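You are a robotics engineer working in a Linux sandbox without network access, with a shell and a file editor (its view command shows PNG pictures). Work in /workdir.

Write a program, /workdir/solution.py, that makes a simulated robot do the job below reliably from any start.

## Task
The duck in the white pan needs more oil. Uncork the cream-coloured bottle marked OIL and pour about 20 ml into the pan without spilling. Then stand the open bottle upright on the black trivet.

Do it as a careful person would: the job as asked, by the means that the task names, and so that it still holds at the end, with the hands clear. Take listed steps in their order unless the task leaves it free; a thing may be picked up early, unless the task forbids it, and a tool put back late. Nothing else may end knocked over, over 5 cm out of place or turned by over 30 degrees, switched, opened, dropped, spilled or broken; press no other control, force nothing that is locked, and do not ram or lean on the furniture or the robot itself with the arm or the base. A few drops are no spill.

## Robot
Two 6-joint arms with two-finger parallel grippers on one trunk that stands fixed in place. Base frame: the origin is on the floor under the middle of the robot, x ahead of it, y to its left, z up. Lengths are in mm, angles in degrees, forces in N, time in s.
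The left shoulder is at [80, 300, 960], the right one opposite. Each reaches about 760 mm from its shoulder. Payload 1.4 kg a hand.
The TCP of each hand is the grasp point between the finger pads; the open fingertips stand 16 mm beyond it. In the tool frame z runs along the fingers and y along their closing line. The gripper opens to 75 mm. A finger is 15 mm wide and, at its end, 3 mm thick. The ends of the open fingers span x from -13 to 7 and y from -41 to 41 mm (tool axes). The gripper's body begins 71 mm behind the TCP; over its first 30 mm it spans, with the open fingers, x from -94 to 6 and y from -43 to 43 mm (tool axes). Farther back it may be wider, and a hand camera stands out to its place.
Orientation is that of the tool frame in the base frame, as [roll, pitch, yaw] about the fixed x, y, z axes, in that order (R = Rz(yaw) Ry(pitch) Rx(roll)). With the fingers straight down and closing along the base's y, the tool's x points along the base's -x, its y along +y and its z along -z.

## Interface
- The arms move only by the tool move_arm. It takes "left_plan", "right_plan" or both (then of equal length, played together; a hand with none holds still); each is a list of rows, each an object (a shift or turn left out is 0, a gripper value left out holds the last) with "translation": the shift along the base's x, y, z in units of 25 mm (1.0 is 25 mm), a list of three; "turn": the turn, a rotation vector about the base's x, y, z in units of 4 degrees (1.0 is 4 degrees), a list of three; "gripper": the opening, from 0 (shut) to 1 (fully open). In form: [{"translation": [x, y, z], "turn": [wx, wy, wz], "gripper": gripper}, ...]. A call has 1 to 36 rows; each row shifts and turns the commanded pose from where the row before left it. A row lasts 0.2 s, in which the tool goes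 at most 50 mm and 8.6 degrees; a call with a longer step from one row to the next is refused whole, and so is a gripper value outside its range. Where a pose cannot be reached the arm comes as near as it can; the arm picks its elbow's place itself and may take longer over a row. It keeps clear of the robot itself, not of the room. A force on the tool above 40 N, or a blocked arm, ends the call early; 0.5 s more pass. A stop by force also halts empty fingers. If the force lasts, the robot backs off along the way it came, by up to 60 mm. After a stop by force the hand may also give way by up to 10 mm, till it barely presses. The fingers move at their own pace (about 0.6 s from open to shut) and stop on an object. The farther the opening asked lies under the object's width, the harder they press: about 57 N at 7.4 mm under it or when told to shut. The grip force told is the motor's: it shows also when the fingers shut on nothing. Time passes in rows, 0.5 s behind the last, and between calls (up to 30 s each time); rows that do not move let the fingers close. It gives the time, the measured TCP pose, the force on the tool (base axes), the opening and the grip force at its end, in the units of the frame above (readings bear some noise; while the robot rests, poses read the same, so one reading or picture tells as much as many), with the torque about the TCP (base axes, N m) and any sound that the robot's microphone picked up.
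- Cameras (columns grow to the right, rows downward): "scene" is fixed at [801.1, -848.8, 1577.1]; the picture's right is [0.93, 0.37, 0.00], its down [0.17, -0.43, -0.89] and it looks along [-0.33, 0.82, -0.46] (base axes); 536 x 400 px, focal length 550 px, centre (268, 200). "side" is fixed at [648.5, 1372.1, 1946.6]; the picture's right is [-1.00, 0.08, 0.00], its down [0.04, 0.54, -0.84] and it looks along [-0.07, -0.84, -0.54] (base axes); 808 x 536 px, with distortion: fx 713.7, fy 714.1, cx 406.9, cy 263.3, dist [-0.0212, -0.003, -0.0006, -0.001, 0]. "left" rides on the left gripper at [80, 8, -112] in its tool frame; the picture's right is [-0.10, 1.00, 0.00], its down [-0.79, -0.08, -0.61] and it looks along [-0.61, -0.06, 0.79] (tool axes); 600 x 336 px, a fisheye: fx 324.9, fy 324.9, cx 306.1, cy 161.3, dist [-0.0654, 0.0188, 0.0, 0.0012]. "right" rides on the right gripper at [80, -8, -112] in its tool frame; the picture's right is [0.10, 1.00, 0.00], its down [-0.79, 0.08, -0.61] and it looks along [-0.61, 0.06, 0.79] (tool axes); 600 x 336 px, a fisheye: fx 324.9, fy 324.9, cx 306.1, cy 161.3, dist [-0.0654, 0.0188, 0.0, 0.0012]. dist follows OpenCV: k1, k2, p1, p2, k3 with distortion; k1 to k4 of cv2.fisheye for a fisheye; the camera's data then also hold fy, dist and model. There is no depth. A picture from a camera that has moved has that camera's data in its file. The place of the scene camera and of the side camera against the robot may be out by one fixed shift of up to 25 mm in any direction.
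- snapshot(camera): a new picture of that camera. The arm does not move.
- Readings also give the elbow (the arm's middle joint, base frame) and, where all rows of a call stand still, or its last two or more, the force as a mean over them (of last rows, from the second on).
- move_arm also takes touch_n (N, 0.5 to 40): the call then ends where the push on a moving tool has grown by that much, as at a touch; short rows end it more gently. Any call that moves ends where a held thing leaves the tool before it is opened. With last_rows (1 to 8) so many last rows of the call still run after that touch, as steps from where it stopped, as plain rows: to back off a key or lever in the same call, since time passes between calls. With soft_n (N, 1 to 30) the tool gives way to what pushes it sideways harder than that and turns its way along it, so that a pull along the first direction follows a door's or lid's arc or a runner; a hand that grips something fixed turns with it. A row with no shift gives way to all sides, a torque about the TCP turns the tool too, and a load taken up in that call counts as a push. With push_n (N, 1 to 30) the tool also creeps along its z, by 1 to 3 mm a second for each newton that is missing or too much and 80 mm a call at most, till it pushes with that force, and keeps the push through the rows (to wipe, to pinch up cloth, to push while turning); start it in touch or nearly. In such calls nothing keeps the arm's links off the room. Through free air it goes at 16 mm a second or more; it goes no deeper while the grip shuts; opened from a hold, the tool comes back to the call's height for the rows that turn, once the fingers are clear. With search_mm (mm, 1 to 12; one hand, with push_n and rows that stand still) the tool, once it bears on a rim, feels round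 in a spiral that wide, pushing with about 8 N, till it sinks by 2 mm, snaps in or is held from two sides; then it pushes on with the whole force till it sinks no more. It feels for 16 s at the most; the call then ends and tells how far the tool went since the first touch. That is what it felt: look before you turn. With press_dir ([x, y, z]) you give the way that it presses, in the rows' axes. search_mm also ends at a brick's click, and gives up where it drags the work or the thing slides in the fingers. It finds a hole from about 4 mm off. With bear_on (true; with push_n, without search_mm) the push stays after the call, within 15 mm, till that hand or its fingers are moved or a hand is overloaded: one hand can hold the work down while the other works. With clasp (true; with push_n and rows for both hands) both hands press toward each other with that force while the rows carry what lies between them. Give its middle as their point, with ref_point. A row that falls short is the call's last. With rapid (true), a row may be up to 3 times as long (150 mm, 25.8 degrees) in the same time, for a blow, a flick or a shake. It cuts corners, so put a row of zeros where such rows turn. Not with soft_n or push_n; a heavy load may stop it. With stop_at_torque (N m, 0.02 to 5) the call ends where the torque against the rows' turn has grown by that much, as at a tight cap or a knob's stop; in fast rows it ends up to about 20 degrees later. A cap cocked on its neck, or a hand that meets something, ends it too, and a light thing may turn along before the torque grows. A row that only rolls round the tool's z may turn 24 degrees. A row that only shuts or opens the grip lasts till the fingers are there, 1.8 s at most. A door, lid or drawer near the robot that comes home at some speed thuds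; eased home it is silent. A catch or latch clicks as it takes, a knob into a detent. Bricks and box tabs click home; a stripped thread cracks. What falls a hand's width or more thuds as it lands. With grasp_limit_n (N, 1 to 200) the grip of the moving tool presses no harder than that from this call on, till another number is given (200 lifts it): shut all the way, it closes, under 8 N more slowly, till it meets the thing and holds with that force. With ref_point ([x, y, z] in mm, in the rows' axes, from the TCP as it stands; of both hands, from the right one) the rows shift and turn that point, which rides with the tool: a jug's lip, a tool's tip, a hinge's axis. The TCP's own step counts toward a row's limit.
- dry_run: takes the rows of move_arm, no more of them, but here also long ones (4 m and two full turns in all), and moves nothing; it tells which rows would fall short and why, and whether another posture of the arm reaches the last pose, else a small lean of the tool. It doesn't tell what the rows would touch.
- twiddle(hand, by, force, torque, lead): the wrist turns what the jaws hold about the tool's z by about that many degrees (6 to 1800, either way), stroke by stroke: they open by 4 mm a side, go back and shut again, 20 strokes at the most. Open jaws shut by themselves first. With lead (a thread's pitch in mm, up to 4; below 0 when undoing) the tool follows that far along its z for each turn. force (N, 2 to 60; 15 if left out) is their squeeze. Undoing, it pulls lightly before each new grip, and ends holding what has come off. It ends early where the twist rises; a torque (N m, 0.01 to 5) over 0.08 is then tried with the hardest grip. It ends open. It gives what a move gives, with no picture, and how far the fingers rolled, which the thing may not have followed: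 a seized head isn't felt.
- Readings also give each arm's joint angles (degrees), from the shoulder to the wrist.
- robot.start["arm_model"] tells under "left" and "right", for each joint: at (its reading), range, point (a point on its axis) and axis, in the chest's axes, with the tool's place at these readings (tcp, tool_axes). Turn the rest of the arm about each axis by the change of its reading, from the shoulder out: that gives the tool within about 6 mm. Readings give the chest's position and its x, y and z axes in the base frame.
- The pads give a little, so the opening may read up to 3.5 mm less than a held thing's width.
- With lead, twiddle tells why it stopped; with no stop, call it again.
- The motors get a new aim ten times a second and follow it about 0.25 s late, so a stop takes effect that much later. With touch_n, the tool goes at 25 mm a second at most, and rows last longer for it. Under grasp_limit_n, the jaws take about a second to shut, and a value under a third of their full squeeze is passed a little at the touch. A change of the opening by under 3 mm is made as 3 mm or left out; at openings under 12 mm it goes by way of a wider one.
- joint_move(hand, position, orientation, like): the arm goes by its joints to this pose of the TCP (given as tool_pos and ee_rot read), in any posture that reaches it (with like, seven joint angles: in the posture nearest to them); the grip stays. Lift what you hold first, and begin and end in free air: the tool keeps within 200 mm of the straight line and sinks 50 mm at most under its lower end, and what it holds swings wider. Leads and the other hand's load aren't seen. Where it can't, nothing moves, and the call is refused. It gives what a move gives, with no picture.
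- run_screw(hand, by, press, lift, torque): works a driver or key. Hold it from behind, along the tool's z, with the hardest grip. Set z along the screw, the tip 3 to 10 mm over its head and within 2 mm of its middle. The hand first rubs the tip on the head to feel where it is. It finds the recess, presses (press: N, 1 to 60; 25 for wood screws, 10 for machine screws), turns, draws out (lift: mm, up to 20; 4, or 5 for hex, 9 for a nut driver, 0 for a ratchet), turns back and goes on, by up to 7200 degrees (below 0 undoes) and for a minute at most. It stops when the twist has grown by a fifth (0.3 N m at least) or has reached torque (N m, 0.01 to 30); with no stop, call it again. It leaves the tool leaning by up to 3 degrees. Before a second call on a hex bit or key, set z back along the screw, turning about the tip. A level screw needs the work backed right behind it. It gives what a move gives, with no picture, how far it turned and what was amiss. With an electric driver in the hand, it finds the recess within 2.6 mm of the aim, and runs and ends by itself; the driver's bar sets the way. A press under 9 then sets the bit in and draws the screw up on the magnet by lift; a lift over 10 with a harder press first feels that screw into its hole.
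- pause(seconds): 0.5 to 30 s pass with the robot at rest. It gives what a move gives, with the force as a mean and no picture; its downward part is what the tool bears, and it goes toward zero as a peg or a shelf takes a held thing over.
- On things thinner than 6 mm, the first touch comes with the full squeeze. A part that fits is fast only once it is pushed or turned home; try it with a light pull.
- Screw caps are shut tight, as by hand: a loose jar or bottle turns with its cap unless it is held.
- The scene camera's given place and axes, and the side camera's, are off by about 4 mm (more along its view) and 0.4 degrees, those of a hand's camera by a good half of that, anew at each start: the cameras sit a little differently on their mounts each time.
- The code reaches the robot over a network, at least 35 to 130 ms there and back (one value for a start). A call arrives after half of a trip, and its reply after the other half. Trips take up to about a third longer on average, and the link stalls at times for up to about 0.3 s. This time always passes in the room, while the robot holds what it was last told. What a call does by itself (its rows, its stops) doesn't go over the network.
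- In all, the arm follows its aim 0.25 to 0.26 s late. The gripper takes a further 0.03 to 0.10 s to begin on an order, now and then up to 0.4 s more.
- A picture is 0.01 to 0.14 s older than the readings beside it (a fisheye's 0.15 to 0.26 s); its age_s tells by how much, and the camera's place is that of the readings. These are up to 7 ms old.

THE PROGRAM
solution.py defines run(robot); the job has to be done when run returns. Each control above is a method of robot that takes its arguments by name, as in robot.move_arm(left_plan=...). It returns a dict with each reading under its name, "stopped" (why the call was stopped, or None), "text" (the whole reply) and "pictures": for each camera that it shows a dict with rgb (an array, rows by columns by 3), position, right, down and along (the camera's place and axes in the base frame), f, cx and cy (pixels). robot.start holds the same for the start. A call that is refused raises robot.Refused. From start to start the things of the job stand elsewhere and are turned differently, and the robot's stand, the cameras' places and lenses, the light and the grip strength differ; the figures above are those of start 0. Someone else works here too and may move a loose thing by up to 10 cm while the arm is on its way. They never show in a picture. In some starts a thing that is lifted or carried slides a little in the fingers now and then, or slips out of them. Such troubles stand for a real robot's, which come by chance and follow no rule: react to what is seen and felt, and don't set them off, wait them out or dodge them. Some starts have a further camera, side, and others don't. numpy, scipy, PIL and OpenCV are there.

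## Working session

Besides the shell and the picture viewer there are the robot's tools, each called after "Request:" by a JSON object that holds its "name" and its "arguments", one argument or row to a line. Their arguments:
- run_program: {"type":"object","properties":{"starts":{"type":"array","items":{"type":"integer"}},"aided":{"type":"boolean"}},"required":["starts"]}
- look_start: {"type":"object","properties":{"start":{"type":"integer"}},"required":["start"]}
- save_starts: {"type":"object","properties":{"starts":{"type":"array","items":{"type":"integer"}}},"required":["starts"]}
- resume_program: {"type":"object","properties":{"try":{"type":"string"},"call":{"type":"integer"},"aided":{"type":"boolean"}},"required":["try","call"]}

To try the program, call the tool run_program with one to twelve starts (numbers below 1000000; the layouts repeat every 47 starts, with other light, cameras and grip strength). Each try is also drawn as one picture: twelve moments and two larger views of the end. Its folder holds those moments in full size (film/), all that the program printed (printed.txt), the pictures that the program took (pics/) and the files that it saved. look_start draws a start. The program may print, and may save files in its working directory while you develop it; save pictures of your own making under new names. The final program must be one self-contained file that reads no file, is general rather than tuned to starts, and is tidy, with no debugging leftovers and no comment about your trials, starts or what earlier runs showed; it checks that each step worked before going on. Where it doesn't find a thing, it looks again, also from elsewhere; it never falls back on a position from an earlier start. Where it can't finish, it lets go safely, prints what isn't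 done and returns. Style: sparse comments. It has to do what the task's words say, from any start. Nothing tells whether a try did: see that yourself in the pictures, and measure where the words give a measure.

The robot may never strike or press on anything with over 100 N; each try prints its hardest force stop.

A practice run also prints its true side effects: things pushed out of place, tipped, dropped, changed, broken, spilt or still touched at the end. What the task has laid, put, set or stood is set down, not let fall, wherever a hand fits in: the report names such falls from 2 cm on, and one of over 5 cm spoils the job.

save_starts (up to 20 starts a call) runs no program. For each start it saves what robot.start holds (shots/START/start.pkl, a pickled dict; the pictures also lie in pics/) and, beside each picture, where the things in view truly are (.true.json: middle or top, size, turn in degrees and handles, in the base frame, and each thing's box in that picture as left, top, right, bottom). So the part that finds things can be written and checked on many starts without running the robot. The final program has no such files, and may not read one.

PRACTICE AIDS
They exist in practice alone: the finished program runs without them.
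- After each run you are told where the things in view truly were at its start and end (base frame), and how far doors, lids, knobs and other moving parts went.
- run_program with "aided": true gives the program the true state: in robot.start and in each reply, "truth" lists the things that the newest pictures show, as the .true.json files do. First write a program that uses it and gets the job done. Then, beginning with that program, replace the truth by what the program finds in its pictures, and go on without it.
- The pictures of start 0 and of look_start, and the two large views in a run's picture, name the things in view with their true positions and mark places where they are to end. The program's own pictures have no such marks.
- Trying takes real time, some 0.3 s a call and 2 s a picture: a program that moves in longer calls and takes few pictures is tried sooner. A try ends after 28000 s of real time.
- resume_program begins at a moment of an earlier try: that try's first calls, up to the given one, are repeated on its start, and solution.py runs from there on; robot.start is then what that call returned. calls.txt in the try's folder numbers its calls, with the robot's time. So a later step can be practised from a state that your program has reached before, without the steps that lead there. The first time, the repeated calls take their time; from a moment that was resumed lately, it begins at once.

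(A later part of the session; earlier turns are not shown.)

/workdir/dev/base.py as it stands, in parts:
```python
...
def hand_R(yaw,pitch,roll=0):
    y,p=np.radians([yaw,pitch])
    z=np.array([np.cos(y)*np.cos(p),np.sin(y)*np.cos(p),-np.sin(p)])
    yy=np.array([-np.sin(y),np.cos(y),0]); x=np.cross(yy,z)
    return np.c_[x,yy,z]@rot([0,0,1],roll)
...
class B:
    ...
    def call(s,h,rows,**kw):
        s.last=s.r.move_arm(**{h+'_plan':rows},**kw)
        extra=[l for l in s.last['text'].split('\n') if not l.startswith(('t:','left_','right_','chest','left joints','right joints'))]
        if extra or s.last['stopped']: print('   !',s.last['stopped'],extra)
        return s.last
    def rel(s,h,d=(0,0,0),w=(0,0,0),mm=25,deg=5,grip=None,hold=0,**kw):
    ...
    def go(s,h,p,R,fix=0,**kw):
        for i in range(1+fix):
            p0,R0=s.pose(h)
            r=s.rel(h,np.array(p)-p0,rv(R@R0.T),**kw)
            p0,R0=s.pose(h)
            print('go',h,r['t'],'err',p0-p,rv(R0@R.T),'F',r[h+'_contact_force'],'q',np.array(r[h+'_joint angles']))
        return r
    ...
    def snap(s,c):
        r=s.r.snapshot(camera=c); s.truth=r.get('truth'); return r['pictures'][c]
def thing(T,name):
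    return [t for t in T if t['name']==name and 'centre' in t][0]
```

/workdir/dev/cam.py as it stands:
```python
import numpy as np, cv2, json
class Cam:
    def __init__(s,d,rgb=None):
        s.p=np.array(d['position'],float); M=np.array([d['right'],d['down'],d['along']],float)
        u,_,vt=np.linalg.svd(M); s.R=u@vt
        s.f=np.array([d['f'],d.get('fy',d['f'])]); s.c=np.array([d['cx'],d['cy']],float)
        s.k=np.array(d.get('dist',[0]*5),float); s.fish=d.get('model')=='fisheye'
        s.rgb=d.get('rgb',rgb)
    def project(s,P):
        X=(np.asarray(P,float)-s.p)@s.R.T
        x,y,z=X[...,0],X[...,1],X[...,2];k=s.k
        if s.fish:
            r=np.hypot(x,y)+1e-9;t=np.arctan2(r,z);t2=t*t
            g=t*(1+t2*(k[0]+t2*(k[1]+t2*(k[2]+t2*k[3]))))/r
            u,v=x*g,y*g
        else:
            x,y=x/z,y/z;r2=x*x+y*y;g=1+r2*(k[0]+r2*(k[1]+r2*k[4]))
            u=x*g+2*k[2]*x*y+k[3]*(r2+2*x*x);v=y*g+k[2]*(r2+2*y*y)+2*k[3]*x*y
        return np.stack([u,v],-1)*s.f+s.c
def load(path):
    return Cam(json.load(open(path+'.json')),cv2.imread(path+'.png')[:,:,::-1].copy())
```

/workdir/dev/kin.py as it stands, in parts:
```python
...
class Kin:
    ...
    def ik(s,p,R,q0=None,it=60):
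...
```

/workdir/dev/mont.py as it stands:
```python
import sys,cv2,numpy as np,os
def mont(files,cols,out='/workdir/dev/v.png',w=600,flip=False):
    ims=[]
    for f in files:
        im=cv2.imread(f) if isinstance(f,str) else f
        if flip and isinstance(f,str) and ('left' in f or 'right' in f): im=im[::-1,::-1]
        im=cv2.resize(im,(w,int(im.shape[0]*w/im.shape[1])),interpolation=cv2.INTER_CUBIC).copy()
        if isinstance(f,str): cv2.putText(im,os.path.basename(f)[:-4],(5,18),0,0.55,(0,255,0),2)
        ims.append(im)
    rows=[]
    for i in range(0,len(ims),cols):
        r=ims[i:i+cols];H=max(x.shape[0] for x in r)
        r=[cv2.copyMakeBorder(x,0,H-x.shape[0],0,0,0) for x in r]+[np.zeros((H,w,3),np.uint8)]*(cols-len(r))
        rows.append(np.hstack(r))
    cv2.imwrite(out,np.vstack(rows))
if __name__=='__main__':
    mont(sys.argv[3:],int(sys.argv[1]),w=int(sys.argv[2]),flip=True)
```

View /workdir/dev/v.png

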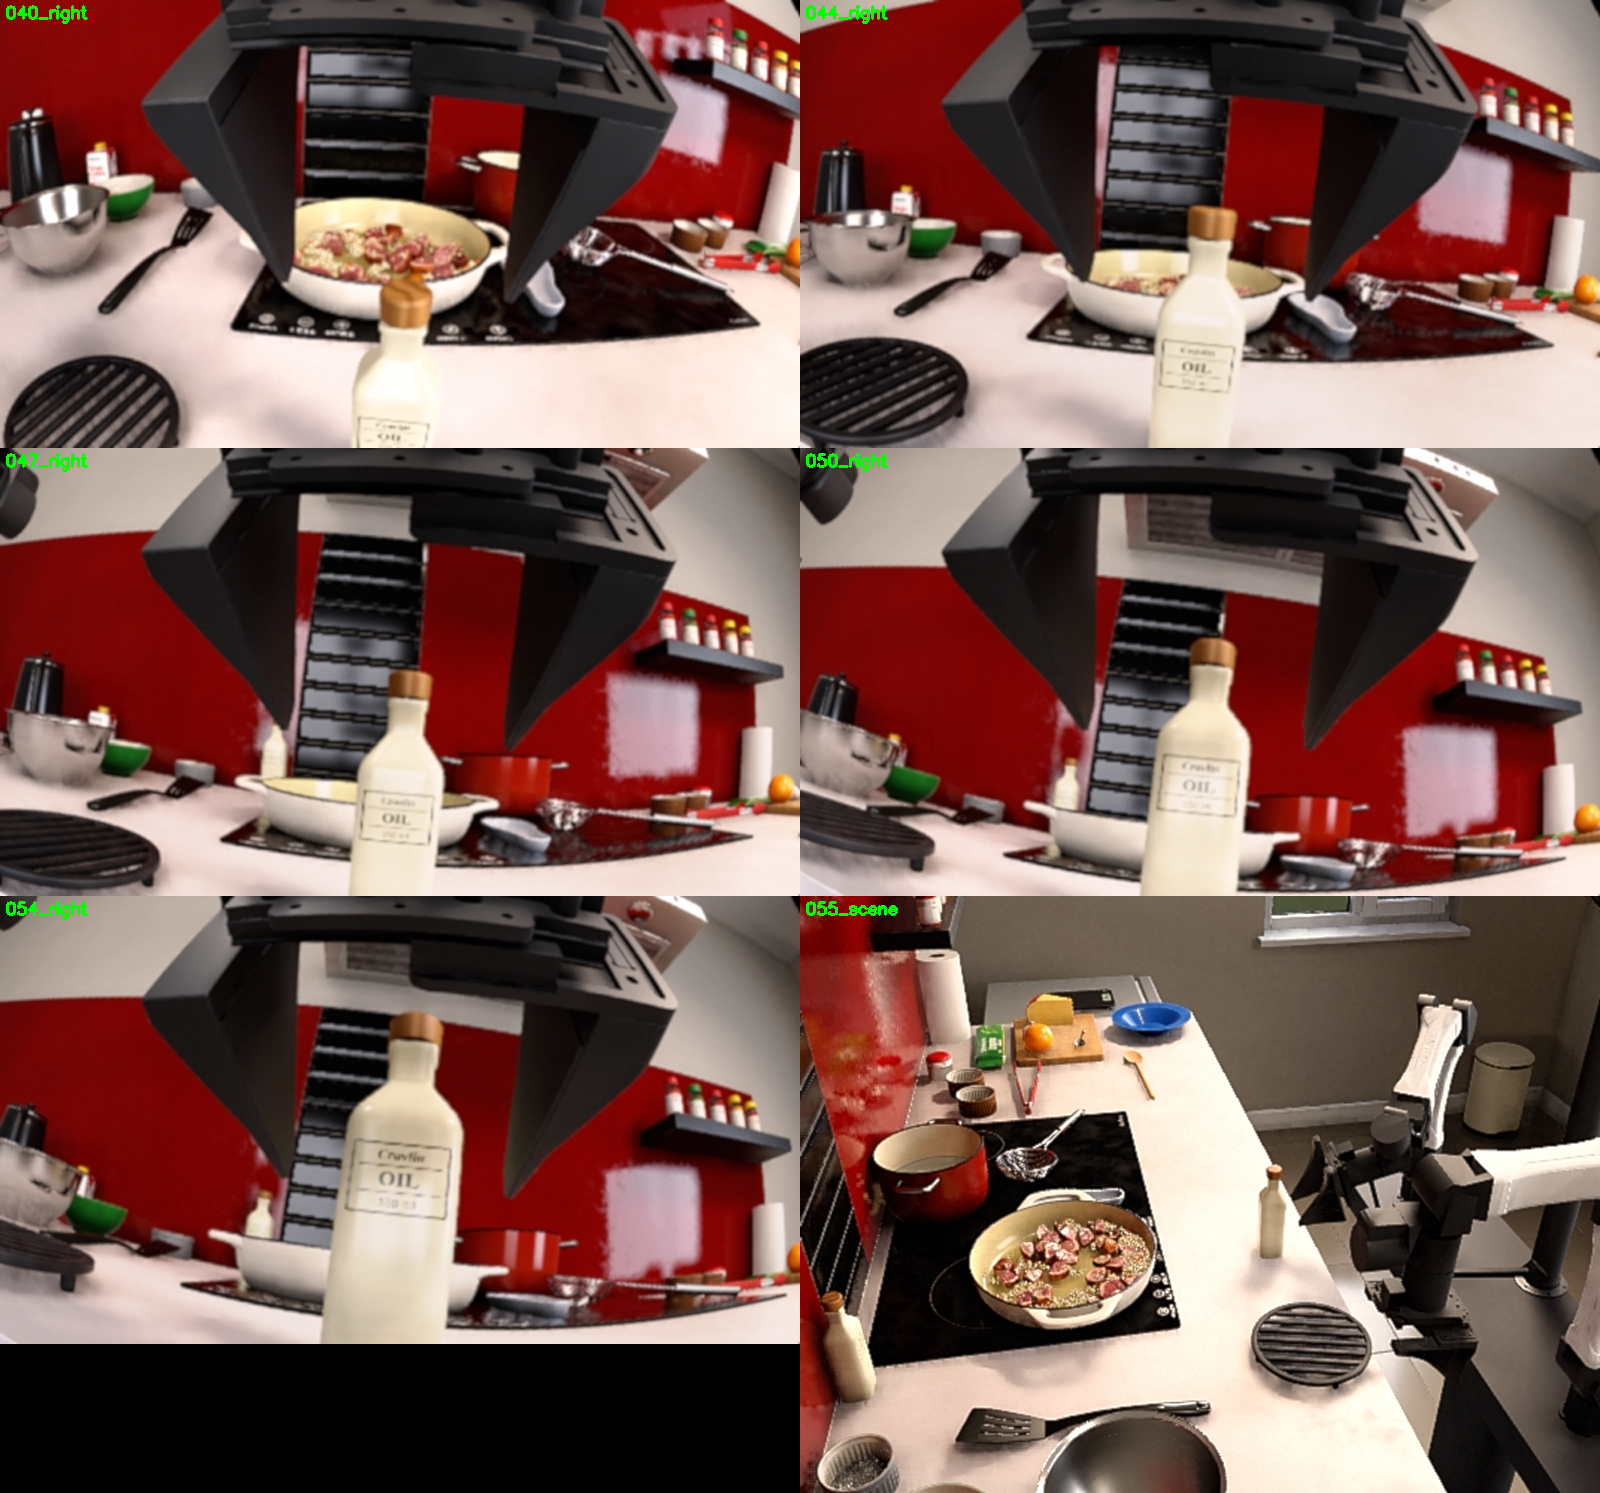

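```bash
cd /workdir; cat > dev/quick.py <<'E'
def ray(C,uv):
    m=(np.array(uv,float)-C.c)/C.f; rd=np.linalg.norm(m); t=rd; k=C.k
    for _ in range(8): t=rd/(1+t*t*(k[0]+t*t*(k[1]+t*t*(k[2]+t*t*k[3]))))
    return np.r_[m/rd*np.sin(t),np.cos(t)]@C.R
def cork_quick(pic,guess):
    C=Cam(pic); hsv=cv2.cvtColor(C.rgb,cv2.COLOR_RGB2HSV)
    m=((hsv[...,0]>=8)&(hsv[...,0]<=19)&(hsv[...,1]>110)&(hsv[...,2]>40)).astype(np.uint8)
    m=cv2.morphologyEx(m,cv2.MORPH_OPEN,np.ones((5,5)))
    n,l,st,ce=cv2.connectedComponentsWithStats(m); g=C.project(guess)
    i=min((i for i in range(1,n) if st[i,4]>200),key=lambda i:np.linalg.norm(ce[i]-g))
    w=np.percentile((l==i).sum(1)[(l==i).any(1)],75)
    a=ray(C,ce[i]-[w/2,0]);b=ray(C,ce[i]+[w/2,0])
    d=13.5/np.sin(np.arccos(a@b)/2)
    P=C.p+d*ray(C,ce[i]); print('cork',ce[i],w,P,'guess',guess); return P
E
cat dev/base.py dev/cam.py dev/quick.py - > solution.py <<'E'
def run(robot):
    b=B(robot); T=robot.start['truth']; bt=thing(T,'oil bottle'); c=np.array(bt['centre'])
    h='right'; ck=np.r_[c[:2],1060.5]
    b.go(h,[330,-380,1100],hand_R(0,50))
    b.go(h,[310,-250,1100],hand_R(0,35))
    R=hand_R(-6,15); d=np.array([np.cos(np.radians(-6)),np.sin(np.radians(-6)),0])
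    tp=c-60*d; tp[2]=1000
    b.go(h,tp,R,fix=1,hold=1); P=cork_quick(b.snap(h),ck)
    g=P-[0,0,85]+8*d
    b.go(h,g-50*d,R); b.go(h,g,R,fix=1,mm=10)
    b.snap(h)
    b.rel(h,grip=0,hold=4); b.st(h,'grip'); b.snap(h)
    h='left'
    b.go(h,[400,200,1130],hand_R(-40,50))
    R=hand_R(-70,20); d=R[:,2]
    b.go(h,ck-90*d,R,fix=1,hold=1); P=cork_quick(b.snap(h),ck)
    b.go(h,P-30*d,R,fix=1,hold=1,mm=10); P=cork_quick(b.snap(h),P)
    b.go(h,P+[0,0,2],R,fix=2,hold=1,mm=8); P=cork_quick(b.snap(h),P)
    b.snap('right');b.snap('scene');b.snap('side')
    b.rel(h,grip=0,hold=4); b.st(h,'grip'); b.snap(h)
    for i in range(14):
        b.rel(h,[0,0,4]); b.st(h); b.st('right')
    b.snap('right');b.snap('left');b.snap('side')
E
```

```text
(no output)
```

Request:
{"name": "run_program", "arguments": {
  "starts": [1],
  "aided": true
}}

```text
start 1: the program ran to its end; ended at 44 s after 44 calls; force stops 1, the hardest at 40 N; side effects: oil is still touched; picture: runs/005_start1/film.png
truly, at the start (base frame, mm): oil bottle middle [414.0, -125.0, 976.0], turned -96.0 degrees; shallow casserole pan middle [770.0, -110.0, 934.0], turned -90.0 degrees; trivet top [418.0, 130.0, 918.0], turned 164.0 degrees; trivet middle [418.0, 130.0, 909.0], turned 164.0 degrees; cork stopper middle [414.0, -125.0, 1055.0], turned -96.0 degrees; top drawer unit drawer middle [640.0, 350.0, 777.0], slid to 0.0 (shut 0.0, open 635.0); steel mixing bowl middle [715.0, 400.0, 950.0], turned -90.0 degrees; slotted turner middle [758.0, 217.0, 916.0], turned -2.0 degrees; hob power key middle [624.0, 10.0, 905.0], slid to -0.0 (shut 0.0, open 2.0)
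truly, at the end (base frame, mm): oil bottle middle [430.0, -191.0, 977.0], turned -111.0 degrees; shallow casserole pan middle [770.0, -110.0, 934.0], turned -90.0 degrees; trivet top [418.0, 130.0, 918.0], turned 164.0 degrees; cork stopper middle [428.0, -194.0, 1056.0], turned -111.0 degrees; middle zone key middle [624.0, -195.0, 905.0], slid to -0.0 (shut 0.0, open 2.0); left zone key middle [624.0, -140.0, 905.0], slid to -0.0 (shut 0.0, open 2.0); right zone key middle [624.0, -250.0, 905.0], slid to -0.0 (shut 0.0, open 2.0); plus key middle [624.0, -75.0, 905.0], slid to -0.0 (shut 0.0, open 2.0); duck piece middle [665.0, -136.0, 921.0], turned -90.0 degrees; duck piece middle [680.0, -190.0, 921.0], turned -90.0 degrees; minus key middle [624.0, -35.0, 905.0], slid to -0.0 (shut 0.0, open 2.0); duck piece middle [690.0, -154.0, 923.0], turned -90.0 degrees; duck piece middle [685.0, -107.0, 919.0], turned -90.0 degrees; duck piece middle [704.0, -208.0, 924.0], turned -90.0 degrees; duck piece middle [704.0, -170.0, 920.0], turned -90.0 degrees; duck piece middle [668.0, -46.0, 924.0], turned -90.0 degrees
truly, parts that move: top drawer unit drawer slides from 0 (shut) to 635 (open) mm: 0 at the start, 0 to 0 on the way, 0 at the end; hob power key slides from 0 (shut) to 2 (open) mm: -0 at the start, -0 to -0 on the way, -0 at the end; right zone key slides from 0 (shut) to 2 (open) mm: -0 at the start, -0 to -0 on the way, -0 at the end; middle zone key slides from 0 (shut) to 2 (open) mm: -0 at the start, -0 to -0 on the way, -0 at the end; left zone key slides from 0 (shut) to 2 (open) mm: -0 at the start, -0 to -0 on the way, -0 at the end; plus key slides from 0 (shut) to 2 (open) mm: -0 at the start, -0 to -0 on the way, -0 at the end; minus key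 slides from 0 (shut) to 2 (open) mm: -0 at the start, -0 to -0 on the way, -0 at the end
 hardest at 40 N']
 left 39.2 [411.8, -133.1, 1122.5] [-164.6, 61.7, 120.7] F [-4.2, 4.0, -4.1] T [-0.06, -0.02, 0.0] gap 0.0 40.1 q [43.1 29.3  0.  54.5 37.8 60.5 -8.7]
 right 39.2 [437.3, -191.4, 973.9] [170.0, 76.3, 149.6] F [0.3, -0.4, 0.5] T [-0.07, -0.09, -0.03] gap 48.3 51.4 q [ 34.1  -3.3   0.  140.7 -25.1 142.   20.4]
   ! None ['stops so far: 1, the hardest at 40 N']
 left 40.0 [411.4, -132.5, 1127.5] [-164.6, 61.7, 120.7] F [-6.2, 6.3, -5.1] T [-0.09, -0.04, -0.01] gap 0.0 39.9 q [43.1 29.7  0.  52.8 39.2 60.5 -8.8]
 right 40.0 [437.3, -191.4, 973.9] [170.0, 76.3, 149.7] F [0.9, -1.8, 0.2] T [-0.04, -0.05, -0.04] gap 48.3 51.4 q [ 34.1  -3.3   0.  140.7 -25.1 142.   20.4]
   ! None ['stops so far: 1, the hardest at 40 N']
 left 40.7 [411.1, -132.5, 1131.0] [-164.6, 61.7, 120.7] F [-5.2, 4.2, -4.2] T [-0.05, 0.0, 0.01] gap 0.0 40.0 q [43.1 30.1  0.  51.2 40.3 60.5 -8.8]
 right 40.7 [437.3, -191.4, 973.9] [170.0, 76.3, 149.7] F [1.9, -0.7, -0.8] T [0.0, -0.08, -0.02] gap 48.3 52.0 q [ 34.1  -3.3   0.  140.7 -25.1 142.   20.4]
   ! None ['stops so far: 1, the hardest at 40 N']
 left 41.5 [410.9, -132.3, 1135.2] [-164.7, 61.8, 120.6] F [-4.6, 4.5, -5.2] T [-0.07, -0.01, -0.03] gap 0.0 40.5 q [43.1 30.6  0.  49.5 41.4 60.5 -8.8]
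 right 41.5 [437.3, -191.3, 973.9] [170.0, 76.3, 149.7] F [1.2, 0.2, 0.9] T [-0.07, -0.05, -0.06] gap 48.3 51.6 q [ 34.1  -3.3   0.  140.7 -25.1 142.   20.4]
   ! None ['stops so far: 1, the hardest at 40 N']
 left 42.2 [411.8, -133.0, 1138.4] [-164.6, 61.7, 120.7] F [-8.3, 7.7, -7.4] T [-0.09, -0.02, 0.01] gap 0.0 40.2 q [43.1 31.5  0.  47.2 42.9 60.5 -8.8]
 right 42.2 [437.3, -191.3, 973.9] [170.1, 76.3, 149.7] F [1.0, -2.4, 0.3] T [-0.03, -0.02, -0.07] gap 48.3 52.1 q [ 34.1  -3.3   0.  140.7 -25.1 142.   20.4]
   ! None ['stops so far: 1, the hardest at 40 N']
 left 43.0 [411.1, -132.2, 1142.0] [-164.7, 61.7, 120.6] F [-7.0, 6.0, -5.7] T [-0.06, -0.01, -0.04] gap 0.0 40.5 q [43.1 31.8  0.  45.8 44.  60.5 -8.8]
 right 43.0 [437.3, -191.3, 973.9] [170.1, 76.3, 149.8] F [1.3, -0.7, -0.1] T [-0.02, -0.05, -0.06] gap 48.3 51.9 q [ 34.1  -3.3   0.  140.7 -25.1 142.   20.4]
   ! None ['stops so far: 1, the hardest at 40 N']
 left 43.7 [411.0, -132.4, 1146.7] [-164.8, 61.8, 120.5] F [-5.5, 5.3, -4.4] T [-0.07, 0.03, 0.0] gap 0.0 39.5 q [43.1 32.6  0.  43.4 45.6 60.5 -8.8]
 right 43.7 [437.3, -191.3, 973.9] [170.1, 76.3, 149.8] F [1.3, -1.0, -0.5] T [-0.04, -0.08, -0.05] gap 48.3 51.5 q [ 34.1  -3.3   0.  140.7 -25.1 142.   20.4]
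```

```bash
cd /workdir; D=$(ls -d runs/* | tail -1); cat $D/printed.txt; python3 dev/mont.py 3 600 $(ls $D/pics/*.png | grep -v /000_ )
```

```text
go right 2.4 err [ 1.2 -2.3  0.6] [-0.2  0.6 -0.2] F [-1.3, -2.3, -0.3] q [-22.2 -17.5   0.   96.9  63.2  76.5 -17.5]
go right 4.1 err [-0.5  2.5  1. ] [ 0.  -0.5  1. ] F [0.8, 0.2, 3.1] q [ 20.2 -37.9   0.  116.6  47.3 105.7  11.2]
go right 6.3 err [1.  0.6 2.5] [ 1.1 -0.4 -0.5] F [0.3, -0.3, 0.3] q [ 53.4 -16.5   0.  141.4  -7.3 146.6  24.7]
go right 7.2 err [-0.5 -0.5 -0.9] [-0.1 -0.1 -0.2] F [-0.1, -1.5, -0.5] q [ 53.6 -16.4   0.  142.1  -7.9 146.6  23.8]
cork [293.7 197. ] 40.75 [ 412.4 -127.  1056.5] guess [ 414.  -125.  1060.5]
go right 8.2 err [-0.8  1.9  0.5] [-0.3  0.   0. ] F [1.0, 4.6, 1.0] q [ 50.5 -10.8   0.  145.5 -18.7 143.7  21.1]
go right 10.0 err [-3.9 -3.4 -6.7] [-0.7  0.8 -0. ] F [-3.3, -1.9, -0.6] q [ 41.5  -3.6   0.  141.9 -25.6 135.4  15.8]
go right 10.7 err [1.1 0.6 1.8] [ 0.3 -0.3 -0. ] F [-1.9, -2.6, -0.6] q [ 41.5  -3.5   0.  140.6 -25.9 135.4  15.8]
grip right 12.5 [421.8, -127.1, 973.4] [178.5, 75.3, 172.5] F [-2.1, -1.5, -0.5] T [0.02, 0.0, -0.06] gap 48.4 52.2 q [ 41.4  -3.4   0.  140.5 -25.9 135.3  15.8]
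go left 15.5 err [-1.5  2.3 -6.2] [0.2 1.2 0.6] F [-2.0, 1.0, -2.5] q [ 10.3   0.9   0.   75.2  68.9  71.7 -23.1]
go left 18.5 err [3.1 1.4 9.7] [-0.9 -1.8  0.2] F [-0.3, 1.1, 2.1] q [ 37.2   1.3   0.  102.7   7.6  59.7 -12.7]
go left 19.4 err [ 0.3  0.1 -1.7] [ 0.  -0.1 -0.1] F [-0.7, 1.5, 0.4] q [ 37.5   2.1   0.  103.1   8.2  59.6 -12.5]
cork [313.8  64.9] 20.0 [ 493.5 -336.2 1058.1] guess [ 414.  -125.  1060.5]
   ! stopped in row 17 (left hand): the force on the tool passed its limit at 40 N (the readings are from after the stop) (hand on the other arm); the commanded pose is now the measured one ['the right forearm leant on something, up to 13 N', 'stops so far: 1, the hardest at 40 N', 'stopped in row 17 (left hand): the force on the tool passed its limit at 40 N (the readings are from after the stop) (hand on the other arm); the commanded pose is now the measured one']
go left 23.3 err [-78.1 188.2  10.6] [ 7.2 12.3 -4.1] F [3.5, -0.3, 1.7] q [42.3 26.7  0.  66.2 33.  59.1 -9.5]
   ! None ['left hand out of reach, approached as far as the arm can: row 1 (row 1: the arm would meet the other arm; short by 8.0 mm and 1.0 degrees)', 'stops so far: 1, the hardest at 40 N']
go left 24.1 err [-75.  185.1  14.6] [ 6.4 11.  -3.7] F [1.5, 2.2, 1.6] q [42.5 26.7  0.  66.2 31.6 59.7 -9.4]
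cork [343.2  73.3] 23.25 [ 504.8 -344.7 1017.5] guess [ 493.5 -336.2 1058.1]
   ! None ['left hand out of reach, approached as far as the arm can: row 1 (row 1: the arm would meet the other arm; short by 7.0 mm and 0.0 degrees)', 'stops so far: 1, the hardest at 40 N']
go left 24.9 err [-96.1 220.   63.2] [ 6.4 11.1 -3.8] F [0.2, 4.5, 0.1] q [42.5 26.7  0.  66.2 31.6 59.7 -9.4]
   ! None ['left hand out of reach, approached as far as the arm can: row 1 (row 1: the arm would meet the other arm; short by 8.0 mm and 0.0 degrees)', 'stops so far: 1, the hardest at 40 N']
go left 25.6 err [-96.1 220.   63.2] [ 6.4 11.1 -3.8] F [0.1, 4.3, 0.7] q [42.5 26.7  0.  66.2 31.6 59.7 -9.4]
   ! None ['left hand out of reach, approached as far as the arm can: row 1 (row 1: the arm would meet the other arm; short by 7.0 mm and 0.0 degrees)', 'stops so far: 1, the hardest at 40 N']
go left 26.4 err [-96.1 220.   63.2] [ 6.4 11.1 -3.8] F [-0.1, 4.5, 0.2] q [42.5 26.7  0.  66.2 31.6 59.7 -9.4]
cork [343.1  73.3] 23.0 [ 506.  -348.5 1016.7] guess [ 504.8 -344.7 1017.5]
   ! None ['stops so far: 1, the hardest at 40 N']
grip left 33.0 [398.1, -128.7, 1083.3] [-160.0, 58.9, 122.5] F [0.2, 3.6, 1.4] T [-0.03, 0.35, -0.5] gap 45.1 51.7 q [43.  26.6  0.  66.2 32.2 57.9 -8.8]
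   ! None ['stops so far: 1, the hardest at 40 N']
 left 33.8 [398.4, -128.3, 1083.2] [-160.0, 58.9, 122.6] F [-8.2, 8.8, -5.4] T [-0.2, 0.27, -0.56] gap 45.1 52.0 q [43.  26.6  0.  66.1 32.3 57.9 -8.8]
 right 33.8 [438.5, -192.9, 974.3] [165.9, 76.1, 145.1] F [-0.3, -4.3, 0.5] T [0.31, -0.23, 0.6] gap 48.3 52.1 q [ 33.8  -3.3   0.  140.8 -25.3 142.   21.3]
   ! None ['stops so far: 1, the hardest at 40 N']
 left 34.5 [398.4, -127.0, 1084.4] [-160.1, 58.3, 122.7] F [-6.5, 7.2, -4.8] T [-0.15, 0.29, -0.56] gap 44.1 52.4 q [42.9 26.9  0.  65.1 33.7 58.1 -8.9]
 right 34.5 [438.7, -191.8, 974.4] [165.6, 76.1, 145.2] F [0.3, -3.4, -0.7] T [0.31, -0.19, 0.63] gap 48.3 52.2 q [ 33.8  -3.3   0.  140.8 -25.4 141.7  21.2]
   ! None ['stops so far: 1, the hardest at 40 N']
 left 35.5 [395.2, -125.9, 1093.3] [-159.8, 57.6, 123.3] F [-9.2, 9.9, -4.5] T [0.02, 0.04, -0.03] gap 2.5 0.7 q [43.2 27.   0.  62.5 36.6 58.6 -8.4]
 right 35.5 [439.5, -198.6, 974.2] [164.8, 76.1, 142.9] F [2.4, -5.6, 0.1] T [0.42, 0.38, 0.01] gap 48.3 51.4 q [ 33.   -3.3   0.  140.8 -25.2 142.4  21.7]
   ! None ['stops so far: 1, the hardest at 40 N']
 left 36.2 [407.0, -130.0, 1102.6] [-163.1, 60.3, 121.8] F [-4.3, 4.7, -3.0] T [0.06, 0.1, -0.04] gap 0.0 39.8 q [43.1 27.5  0.  61.  34.6 60.2 -8.6]
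 right 36.2 [437.3, -191.5, 973.9] [169.8, 76.3, 149.5] F [0.6, -0.6, -0.3] T [-0.01, -0.01, -0.11] gap 48.3 52.0 q [ 34.1  -3.3   0.  140.8 -25.1 142.   20.4]
   ! None ['stops so far: 1, the hardest at 40 N']
 left 37.0 [410.5, -132.4, 1109.0] [-163.9, 61.3, 121.3] F [-6.3, 5.5, -4.9] T [-0.03, 0.05, -0.02] gap 0.0 40.2 q [43.1 28.   0.  59.5 34.5 60.4 -8.6]
 right 37.0 [437.3, -191.5, 973.9] [169.9, 76.3, 149.5] F [-0.1, -1.5, -0.2] T [-0.04, -0.1, -0.02] gap 48.3 51.9 q [ 34.1  -3.3   0.  140.8 -25.1 142.   20.4]
   ! None ['stops so far: 1, the hardest at 40 N']
 left 37.7 [412.4, -133.1, 1116.0] [-164.5, 61.8, 120.8] F [0.2, -0.2, 0.6] T [-0.01, 0.08, 0.02] gap 0.0 40.3 q [43.  28.7  0.  57.2 35.7 60.4 -8.7]
 right 37.7 [437.3, -191.5, 973.9] [169.9, 76.3, 149.6] F [0.8, -1.4, -0.5] T [-0.04, -0.06, -0.05] gap 48.3 52.7 q [ 34.1  -3.3   0.  140.8 -25.1 142.   20.4]
   ! None ['stops so far: 1, the hardest at 40 N']
 left 38.5 [412.0, -133.3, 1118.5] [-164.6, 61.7, 120.7] F [-7.2, 5.9, -5.8] T [-0.06, -0.02, 0.0] gap 0.0 39.3 q [43.1 29.   0.  55.9 36.8 60.5 -8.7]
 right 38.5 [437.3, -191.5, 973.9] [169.9, 76.3, 149.6] F [1.0, -1.1, -0.3] T [-0.02, -0.12, -0.08] gap 48.3 51.9 q [ 34.1  -3.3   0.  140.8 -25.1 142.   20.4]
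   ! None ['stops so far: 1, the hardest at 40 N']
 left 39.2 [411.8, -133.1, 1122.5] [-164.6, 61.7, 120.7] F [-4.2, 4.0, -4.1] T [-0.06, -0.02, 0.0] gap 0.0 40.1 q [43.1 29.3  0.  54.5 37.8 60.5 -8.7]
 right 39.2 [437.3, -191.4, 973.9] [170.0, 76.3, 149.6] F [0.3, -0.4, 0.5] T [-0.07, -0.09, -0.03] gap 48.3 51.4 q [ 34.1  -3.3   0.  140.7 -25.1 142.   20.4]
   ! None ['stops so far: 1, the hardest at 40 N']
 left 40.0 [411.4, -132.5, 1127.5] [-164.6, 61.7, 120.7] F [-6.2, 6.3, -5.1] T [-0.09, -0.04, -0.01] gap 0.0 39.9 q [43.1 29.7  0.  52.8 39.2 60.5 -8.8]
 right 40.0 [437.3, -191.4, 973.9] [170.0, 76.3, 149.7] F [0.9, -1.8, 0.2] T [-0.04, -0.05, -0.04] gap 48.3 51.4 q [ 34.1  -3.3   0.  140.7 -25.1 142.   20.4]
   ! None ['stops so far: 1, the hardest at 40 N']
 left 40.7 [411.1, -132.5, 1131.0] [-164.6, 61.7, 120.7] F [-5.2, 4.2, -4.2] T [-0.05, 0.0, 0.01] gap 0.0 40.0 q [43.1 30.1  0.  51.2 40.3 60.5 -8.8]
 right 40.7 [437.3, -191.4, 973.9] [170.0, 76.3, 149.7] F [1.9, -0.7, -0.8] T [0.0, -0.08, -0.02] gap 48.3 52.0 q [ 34.1  -3.3   0.  140.7 -25.1 142.   20.4]
   ! None ['stops so far: 1, the hardest at 40 N']
 left 41.5 [410.9, -132.3, 1135.2] [-164.7, 61.8, 120.6] F [-4.6, 4.5, -5.2] T [-0.07, -0.01, -0.03] gap 0.0 40.5 q [43.1 30.6  0.  49.5 41.4 60.5 -8.8]
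 right 41.5 [437.3, -191.3, 973.9] [170.0, 76.3, 149.7] F [1.2, 0.2, 0.9] T [-0.07, -0.05, -0.06] gap 48.3 51.6 q [ 34.1  -3.3   0.  140.7 -25.1 142.   20.4]
   ! None ['stops so far: 1, the hardest at 40 N']
 left 42.2 [411.8, -133.0, 1138.4] [-164.6, 61.7, 120.7] F [-8.3, 7.7, -7.4] T [-0.09, -0.02, 0.01] gap 0.0 40.2 q [43.1 31.5  0.  47.2 42.9 60.5 -8.8]
 right 42.2 [437.3, -191.3, 973.9] [170.1, 76.3, 149.7] F [1.0, -2.4, 0.3] T [-0.03, -0.02, -0.07] gap 48.3 52.1 q [ 34.1  -3.3   0.  140.7 -25.1 142.   20.4]
   ! None ['stops so far: 1, the hardest at 40 N']
 left 43.0 [411.1, -132.2, 1142.0] [-164.7, 61.7, 120.6] F [-7.0, 6.0, -5.7] T [-0.06, -0.01, -0.04] gap 0.0 40.5 q [43.1 31.8  0.  45.8 44.  60.5 -8.8]
 right 43.0 [437.3, -191.3, 973.9] [170.1, 76.3, 149.8] F [1.3, -0.7, -0.1] T [-0.02, -0.05, -0.06] gap 48.3 51.9 q [ 34.1  -3.3   0.  140.7 -25.1 142.   20.4]
   ! None ['stops so far: 1, the hardest at 40 N']
 left 43.7 [411.0, -132.4, 1146.7] [-164.8, 61.8, 120.5] F [-5.5, 5.3, -4.4] T [-0.07, 0.03, 0.0] gap 0.0 39.5 q [43.1 32.6  0.  43.4 45.6 60.5 -8.8]
 right 43.7 [437.3, -191.3, 973.9] [170.1, 76.3, 149.8] F [1.3, -1.0, -0.5] T [-0.04, -0.08, -0.05] gap 48.3 51.5 q [ 34.1  -3.3   0.  140.7 -25.1 142.   20.4]
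```

View /workdir/dev/v.png

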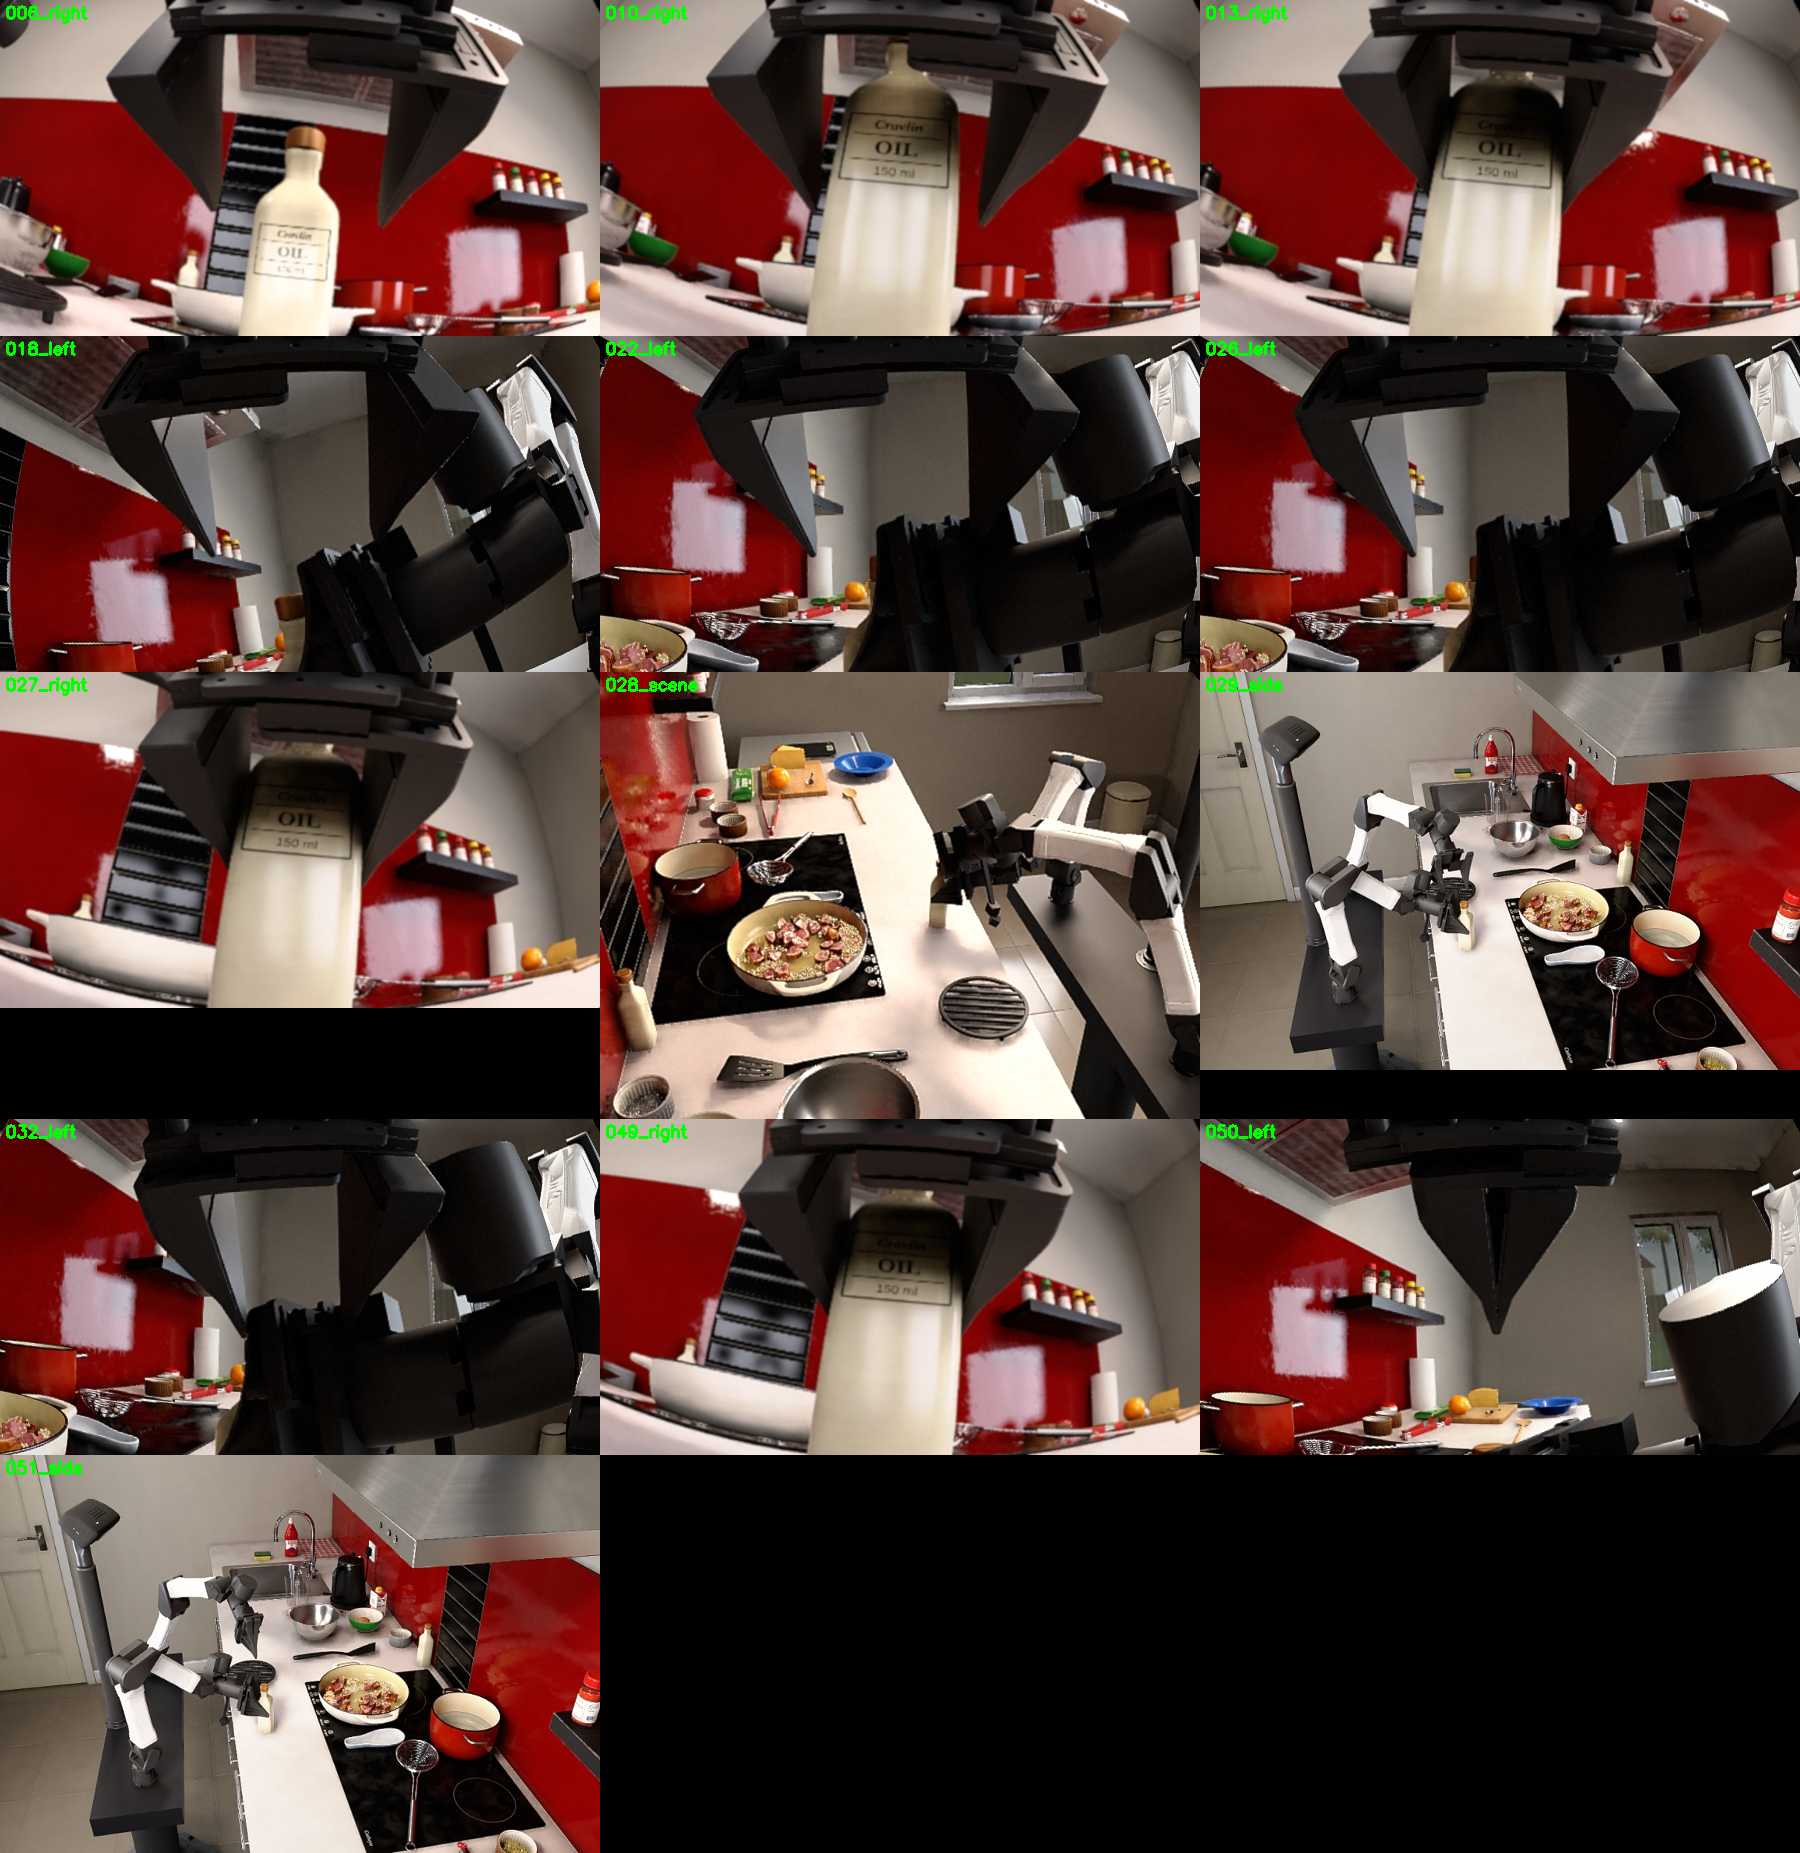

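```bash
cd /workdir; cat > dev/t1.py <<'E'
import sys; sys.path.insert(0,'dev')
from kin import *
np.set_printoptions(precision=0,suppress=True,linewidth=200)
st=pickle.load(open('shots/0/start.pkl','rb')); L=Kin(st,'left'); Rr=Kin(st,'right')
def f(k,p,R):
    q,e=k.ik(np.array(p,float),R,[0,20,110,0,90,0]); return f'{q}' if e<1 else f'--- {e:.0f}'
for x,y in ((430,0),(450,30),(470,-10),(420,60)):
    print(x,y)
    for yaw in (50,60,70): print('  R',yaw,f(Rr,[x,y,1020],hand_R(yaw,12)))
    for yaw in (-50,-60,-70):
        for p in (35,45): print('  L',yaw,p,f(L,[x,y,1098],hand_R(yaw,p)),f(L,[x,y,1150],hand_R(yaw,p)))
print('pour')
for d in (660,700,720,740):
  for pitch in (-10,0,10):
    print(d,pitch,[f(Rr,[60+d,-300,1040],hand_R(0,pitch,r)) for r in (-60,-90,-110,90)])
E
python3 dev/t1.py
```

```text
430 0
  R 50 [ 34.   2. 128. -27.  74.  -3.]
  R 60 [ 30.   4. 125. -25.  60.  -7.]
  R 70 [ 26.   7. 121. -22.  47. -11.]
  L -50 35 [36.  9. 83. 34. 78. -8.] [36. 13. 65. 47. 78. -8.]
  L -50 45 [ 37.  19.  64.  53.  81. -10.] [ 37.  28.  37.  71.  81. -10.]
  L -60 35 [ 33.  11.  80.  37.  68. -16.] [ 33.  16.  62.  51.  68. -16.]
  L -60 45 [ 35.  21.  61.  56.  72. -19.] [ 35.  32.  29.  77.  72. -19.]
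  L -70 35 [ 31.  15.  75.  43.  59. -25.] [ 31.  20.  55.  58.  59. -25.]
  L -70 45 [ 33.  24.  55.  62.  65. -28.] --- 22
450 30
  R 50 [ 36.   9. 120. -27.  76.  -3.]
  R 60 [ 32.  11. 118. -25.  63.  -6.]
  R 70 [ 29.  14. 113. -21.  50. -10.]
  L -50 35 [ 30.   9.  82.  35.  74. -12.] [ 30.  13.  65.  48.  74. -12.]
  L -50 45 [ 31.  19.  64.  54.  77. -13.] [ 31.  29.  36.  72.  77. -13.]
  L -60 35 [ 27.  12.  78.  39.  64. -20.] [ 27.  17.  60.  53.  64. -20.]
  L -60 45 [ 29.  22.  60.  58.  69. -23.] [ 29.  35.  24.  80.  69. -23.]
  L -70 35 [ 25.  16.  72.  46.  55. -30.] [ 25.  22.  51.  62.  55. -30.]
  L -70 45 [ 28.  26.  52.  65.  62. -33.] --- 11
470 -10
  R 50 [ 29.   8. 121. -26.  69.  -5.]
  R 60 [ 25.  10. 118. -24.  56.  -8.]
  R 70 [ 22.  14. 113. -19.  44. -13.]
  L -50 35 [ 34.  18.  71.  37.  77. -10.] [ 34.  24.  51.  52.  77. -10.]
  L -50 45 [ 35.  30.  47.  59.  79. -11.] --- 16
  L -60 35 [ 31.  21.  67.  41.  67. -18.] [ 31.  28.  44.  57.  67. -18.]
  L -60 45 [ 33.  33.  41.  63.  71. -20.] --- 23
  L -70 35 [ 29.  25.  60.  48.  57. -27.] [ 29.  35.  30.  67.  57. -27.]
  L -70 45 [ 31.  41.  28.  73.  64. -30.] --- 32
420 60
  R 50 [ 43.   8. 121. -27.  83.  -1.]
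  R 60 [ 39.   9. 120. -26.  69.  -5.]
  R 70 [ 35.  12. 116. -23.  56.  -8.]
  L -50 35 [ 28.   0.  92.  35.  72. -13.] [ 28.   4.  76.  47.  72. -13.]
  L -50 45 [ 30.   9.  76.  51.  76. -15.] [ 30.  15.  56.  66.  76. -15.]
  L -60 35 [ 25.   3.  88.  39.  62. -22.] [ 25.   7.  72.  52.  62. -22.]
  L -60 45 [ 28.  11.  73.  56.  68. -24.] [ 28.  18.  51.  71.  68. -24.]
  L -70 35 [ 23.   7.  83.  46.  53. -32.] [ 23.  12.  65.  59.  53. -32.]
  L -70 45 [ 26.  15.  67.  62.  60. -35.] [ 26.  24.  42.  79.  60. -35.]
pour
660 -10 ['[  4.  44.  90. -55.  94. -61.]', '[  5.  48.  90. -57.  95. -91.]', '[   5.   50.   89.  -59.   95. -111.]', '[ -5.  48.  90. -57.  85.  91.]']
660 0 ['[  4.  40.  87. -37.  94. -60.]', '[  5.  42.  89. -41.  95. -90.]', '[   5.   44.   90.  -44.   95. -110.]', '[ -5.  42.  89. -41.  85.  90.]']
660 10 ['[  4.  39.  80. -18.  94. -59.]', '[  5.  39.  84. -23.  95. -89.]', '[   5.   40.   86.  -26.   95. -109.]', '[ -5.  39.  84. -23.  85.  89.]']
700 -10 ['[  4.  53.  75. -47.  94. -61.]', '[  5.  56.  74. -50.  95. -91.]', '[   4.   58.   73.  -51.   94. -111.]', '[ -5.  56.  74. -50.  85.  91.]']
700 0 ['[  4.  49.  71. -30.  94. -60.]', '[  5.  51.  73. -34.  95. -90.]', '[   4.   52.   74.  -36.   94. -110.]', '[ -5.  51.  73. -34.  85.  90.]']
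700 10 ['[  4.  49.  62. -11.  94. -59.]', '[  5.  49.  67. -16.  95. -89.]', '[   4.   49.   70.  -19.   94. -109.]', '[ -5.  49.  67. -16.  85.  89.]']
720 -10 ['[  4.  57.  65. -43.  94. -61.]', '[  5.  61.  64. -45.  94. -91.]', '[   4.   63.   64.  -46.   94. -111.]', '[ -5.  61.  64. -45.  86.  91.]']
720 0 ['[  4.  54.  61. -26.  94. -60.]', '[  5.  56.  64. -29.  95. -90.]', '[   4.   57.   65.  -32.   94. -110.]', '[ -5.  56.  64. -29.  85.  90.]']
720 10 ['[  4.  55.  51.  -6.  94. -59.]', '[  5.  54.  56. -11.  94. -89.]', '[   4.   54.   60.  -14.   94. -109.]', '[ -5.  54.  56. -11.  86.  89.]']
740 -10 ['[  4.  63.  54. -37.  94. -61.]', '[  4.  66.  53. -39.  94. -91.]', '[   4.   69.   52.  -41.   94. -111.]', '[ -4.  66.  53. -39.  86.  91.]']
740 0 ['[  4.  61.  49. -20.  94. -60.]', '[  4.  62.  52. -24.  94. -90.]', '[   4.   63.   53.  -26.   94. -110.]', '[ -4.  62.  52. -24.  86.  90.]']
740 10 ['[  4.  64.  33.   3.  94. -59.]', '[  4.  62.  43.  -4.  94. -89.]', '[   4.   61.   48.   -9.   94. -109.]', '[-4. 62. 43. -4. 86. 89.]']
```

```bash
cd /workdir; sed -i "s/'left joints','right joints'))/'left joints','right joints','stops so far'))/" dev/base.py
sed -i 's/    P=C.p+d\*ray(C,ce\[i\]); print(.cork.,ce\[i\],w,P,.guess.,guess); return P/    P=C.p+d*ray(C,ce[i]); print("cork",ce[i],w,P,"guess",guess); assert np.linalg.norm(P-guess)<40; return P/' dev/quick.py
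cat dev/base.py dev/cam.py dev/quick.py - > solution.py <<'E'
def run(robot):
    b=B(robot); T=robot.start['truth']; bt=thing(T,'oil bottle'); c=np.array(bt['centre'])
    h='right'; ck=np.r_[c[:2],1060.5]
    b.go(h,[330,-380,1100],hand_R(0,50))
    b.go(h,[310,-250,1100],hand_R(0,35))
    R=hand_R(-6,12); d=np.array([np.cos(np.radians(-6)),np.sin(np.radians(-6)),0])
    tp=c-60*d; tp[2]=1000
    b.go(h,tp,R,fix=1,hold=1); P=cork_quick(b.snap(h),ck)
    g=P-[0,0,77]+2*d
    b.go(h,g-50*d,R); b.go(h,g,R,fix=1,mm=10)
    b.rel(h,grip=0,hold=4); b.st(h,'grip'); b.snap(h)
    b.go(h,g+[0,0,40],R,mm=10); b.st(h,'lifted')
    S=np.array([430,30,1020.]); b.go(h,S,hand_R(65,12),mm=15,fix=1); b.st(h,'station')
    ck=S+[0,0,77]
    h='left'
    R=hand_R(-60,40); d=np.r_[R[:2,2]/np.linalg.norm(R[:2,2]),0]
    b.go(h,ck-80*d+[0,0,10],R,fix=1,hold=1,grip=0.75); P=cork_quick(b.snap(h),ck)
    print([t for t in b.truth if t['name'] in('oil bottle','cork stopper')])
    b.go(h,P-35*d,R,fix=1,hold=1,mm=10); P=cork_quick(b.snap(h),P)
    b.go(h,P+[0,0,3]-2*d,R,fix=2,hold=1,mm=8); P=cork_quick(b.snap(h),P)
    b.snap('scene');b.snap('side')
    b.rel(h,grip=0,hold=4); b.st(h,'grip'); b.snap(h)
    for i in range(16):
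        b.rel(h,[0,0,5]); b.st(h); b.st('right')
    b.snap('right');b.snap('left');b.snap('side')
    print([t for t in b.truth if t['name'] in('oil bottle','cork stopper')])
E
```

```text
(no output)
```

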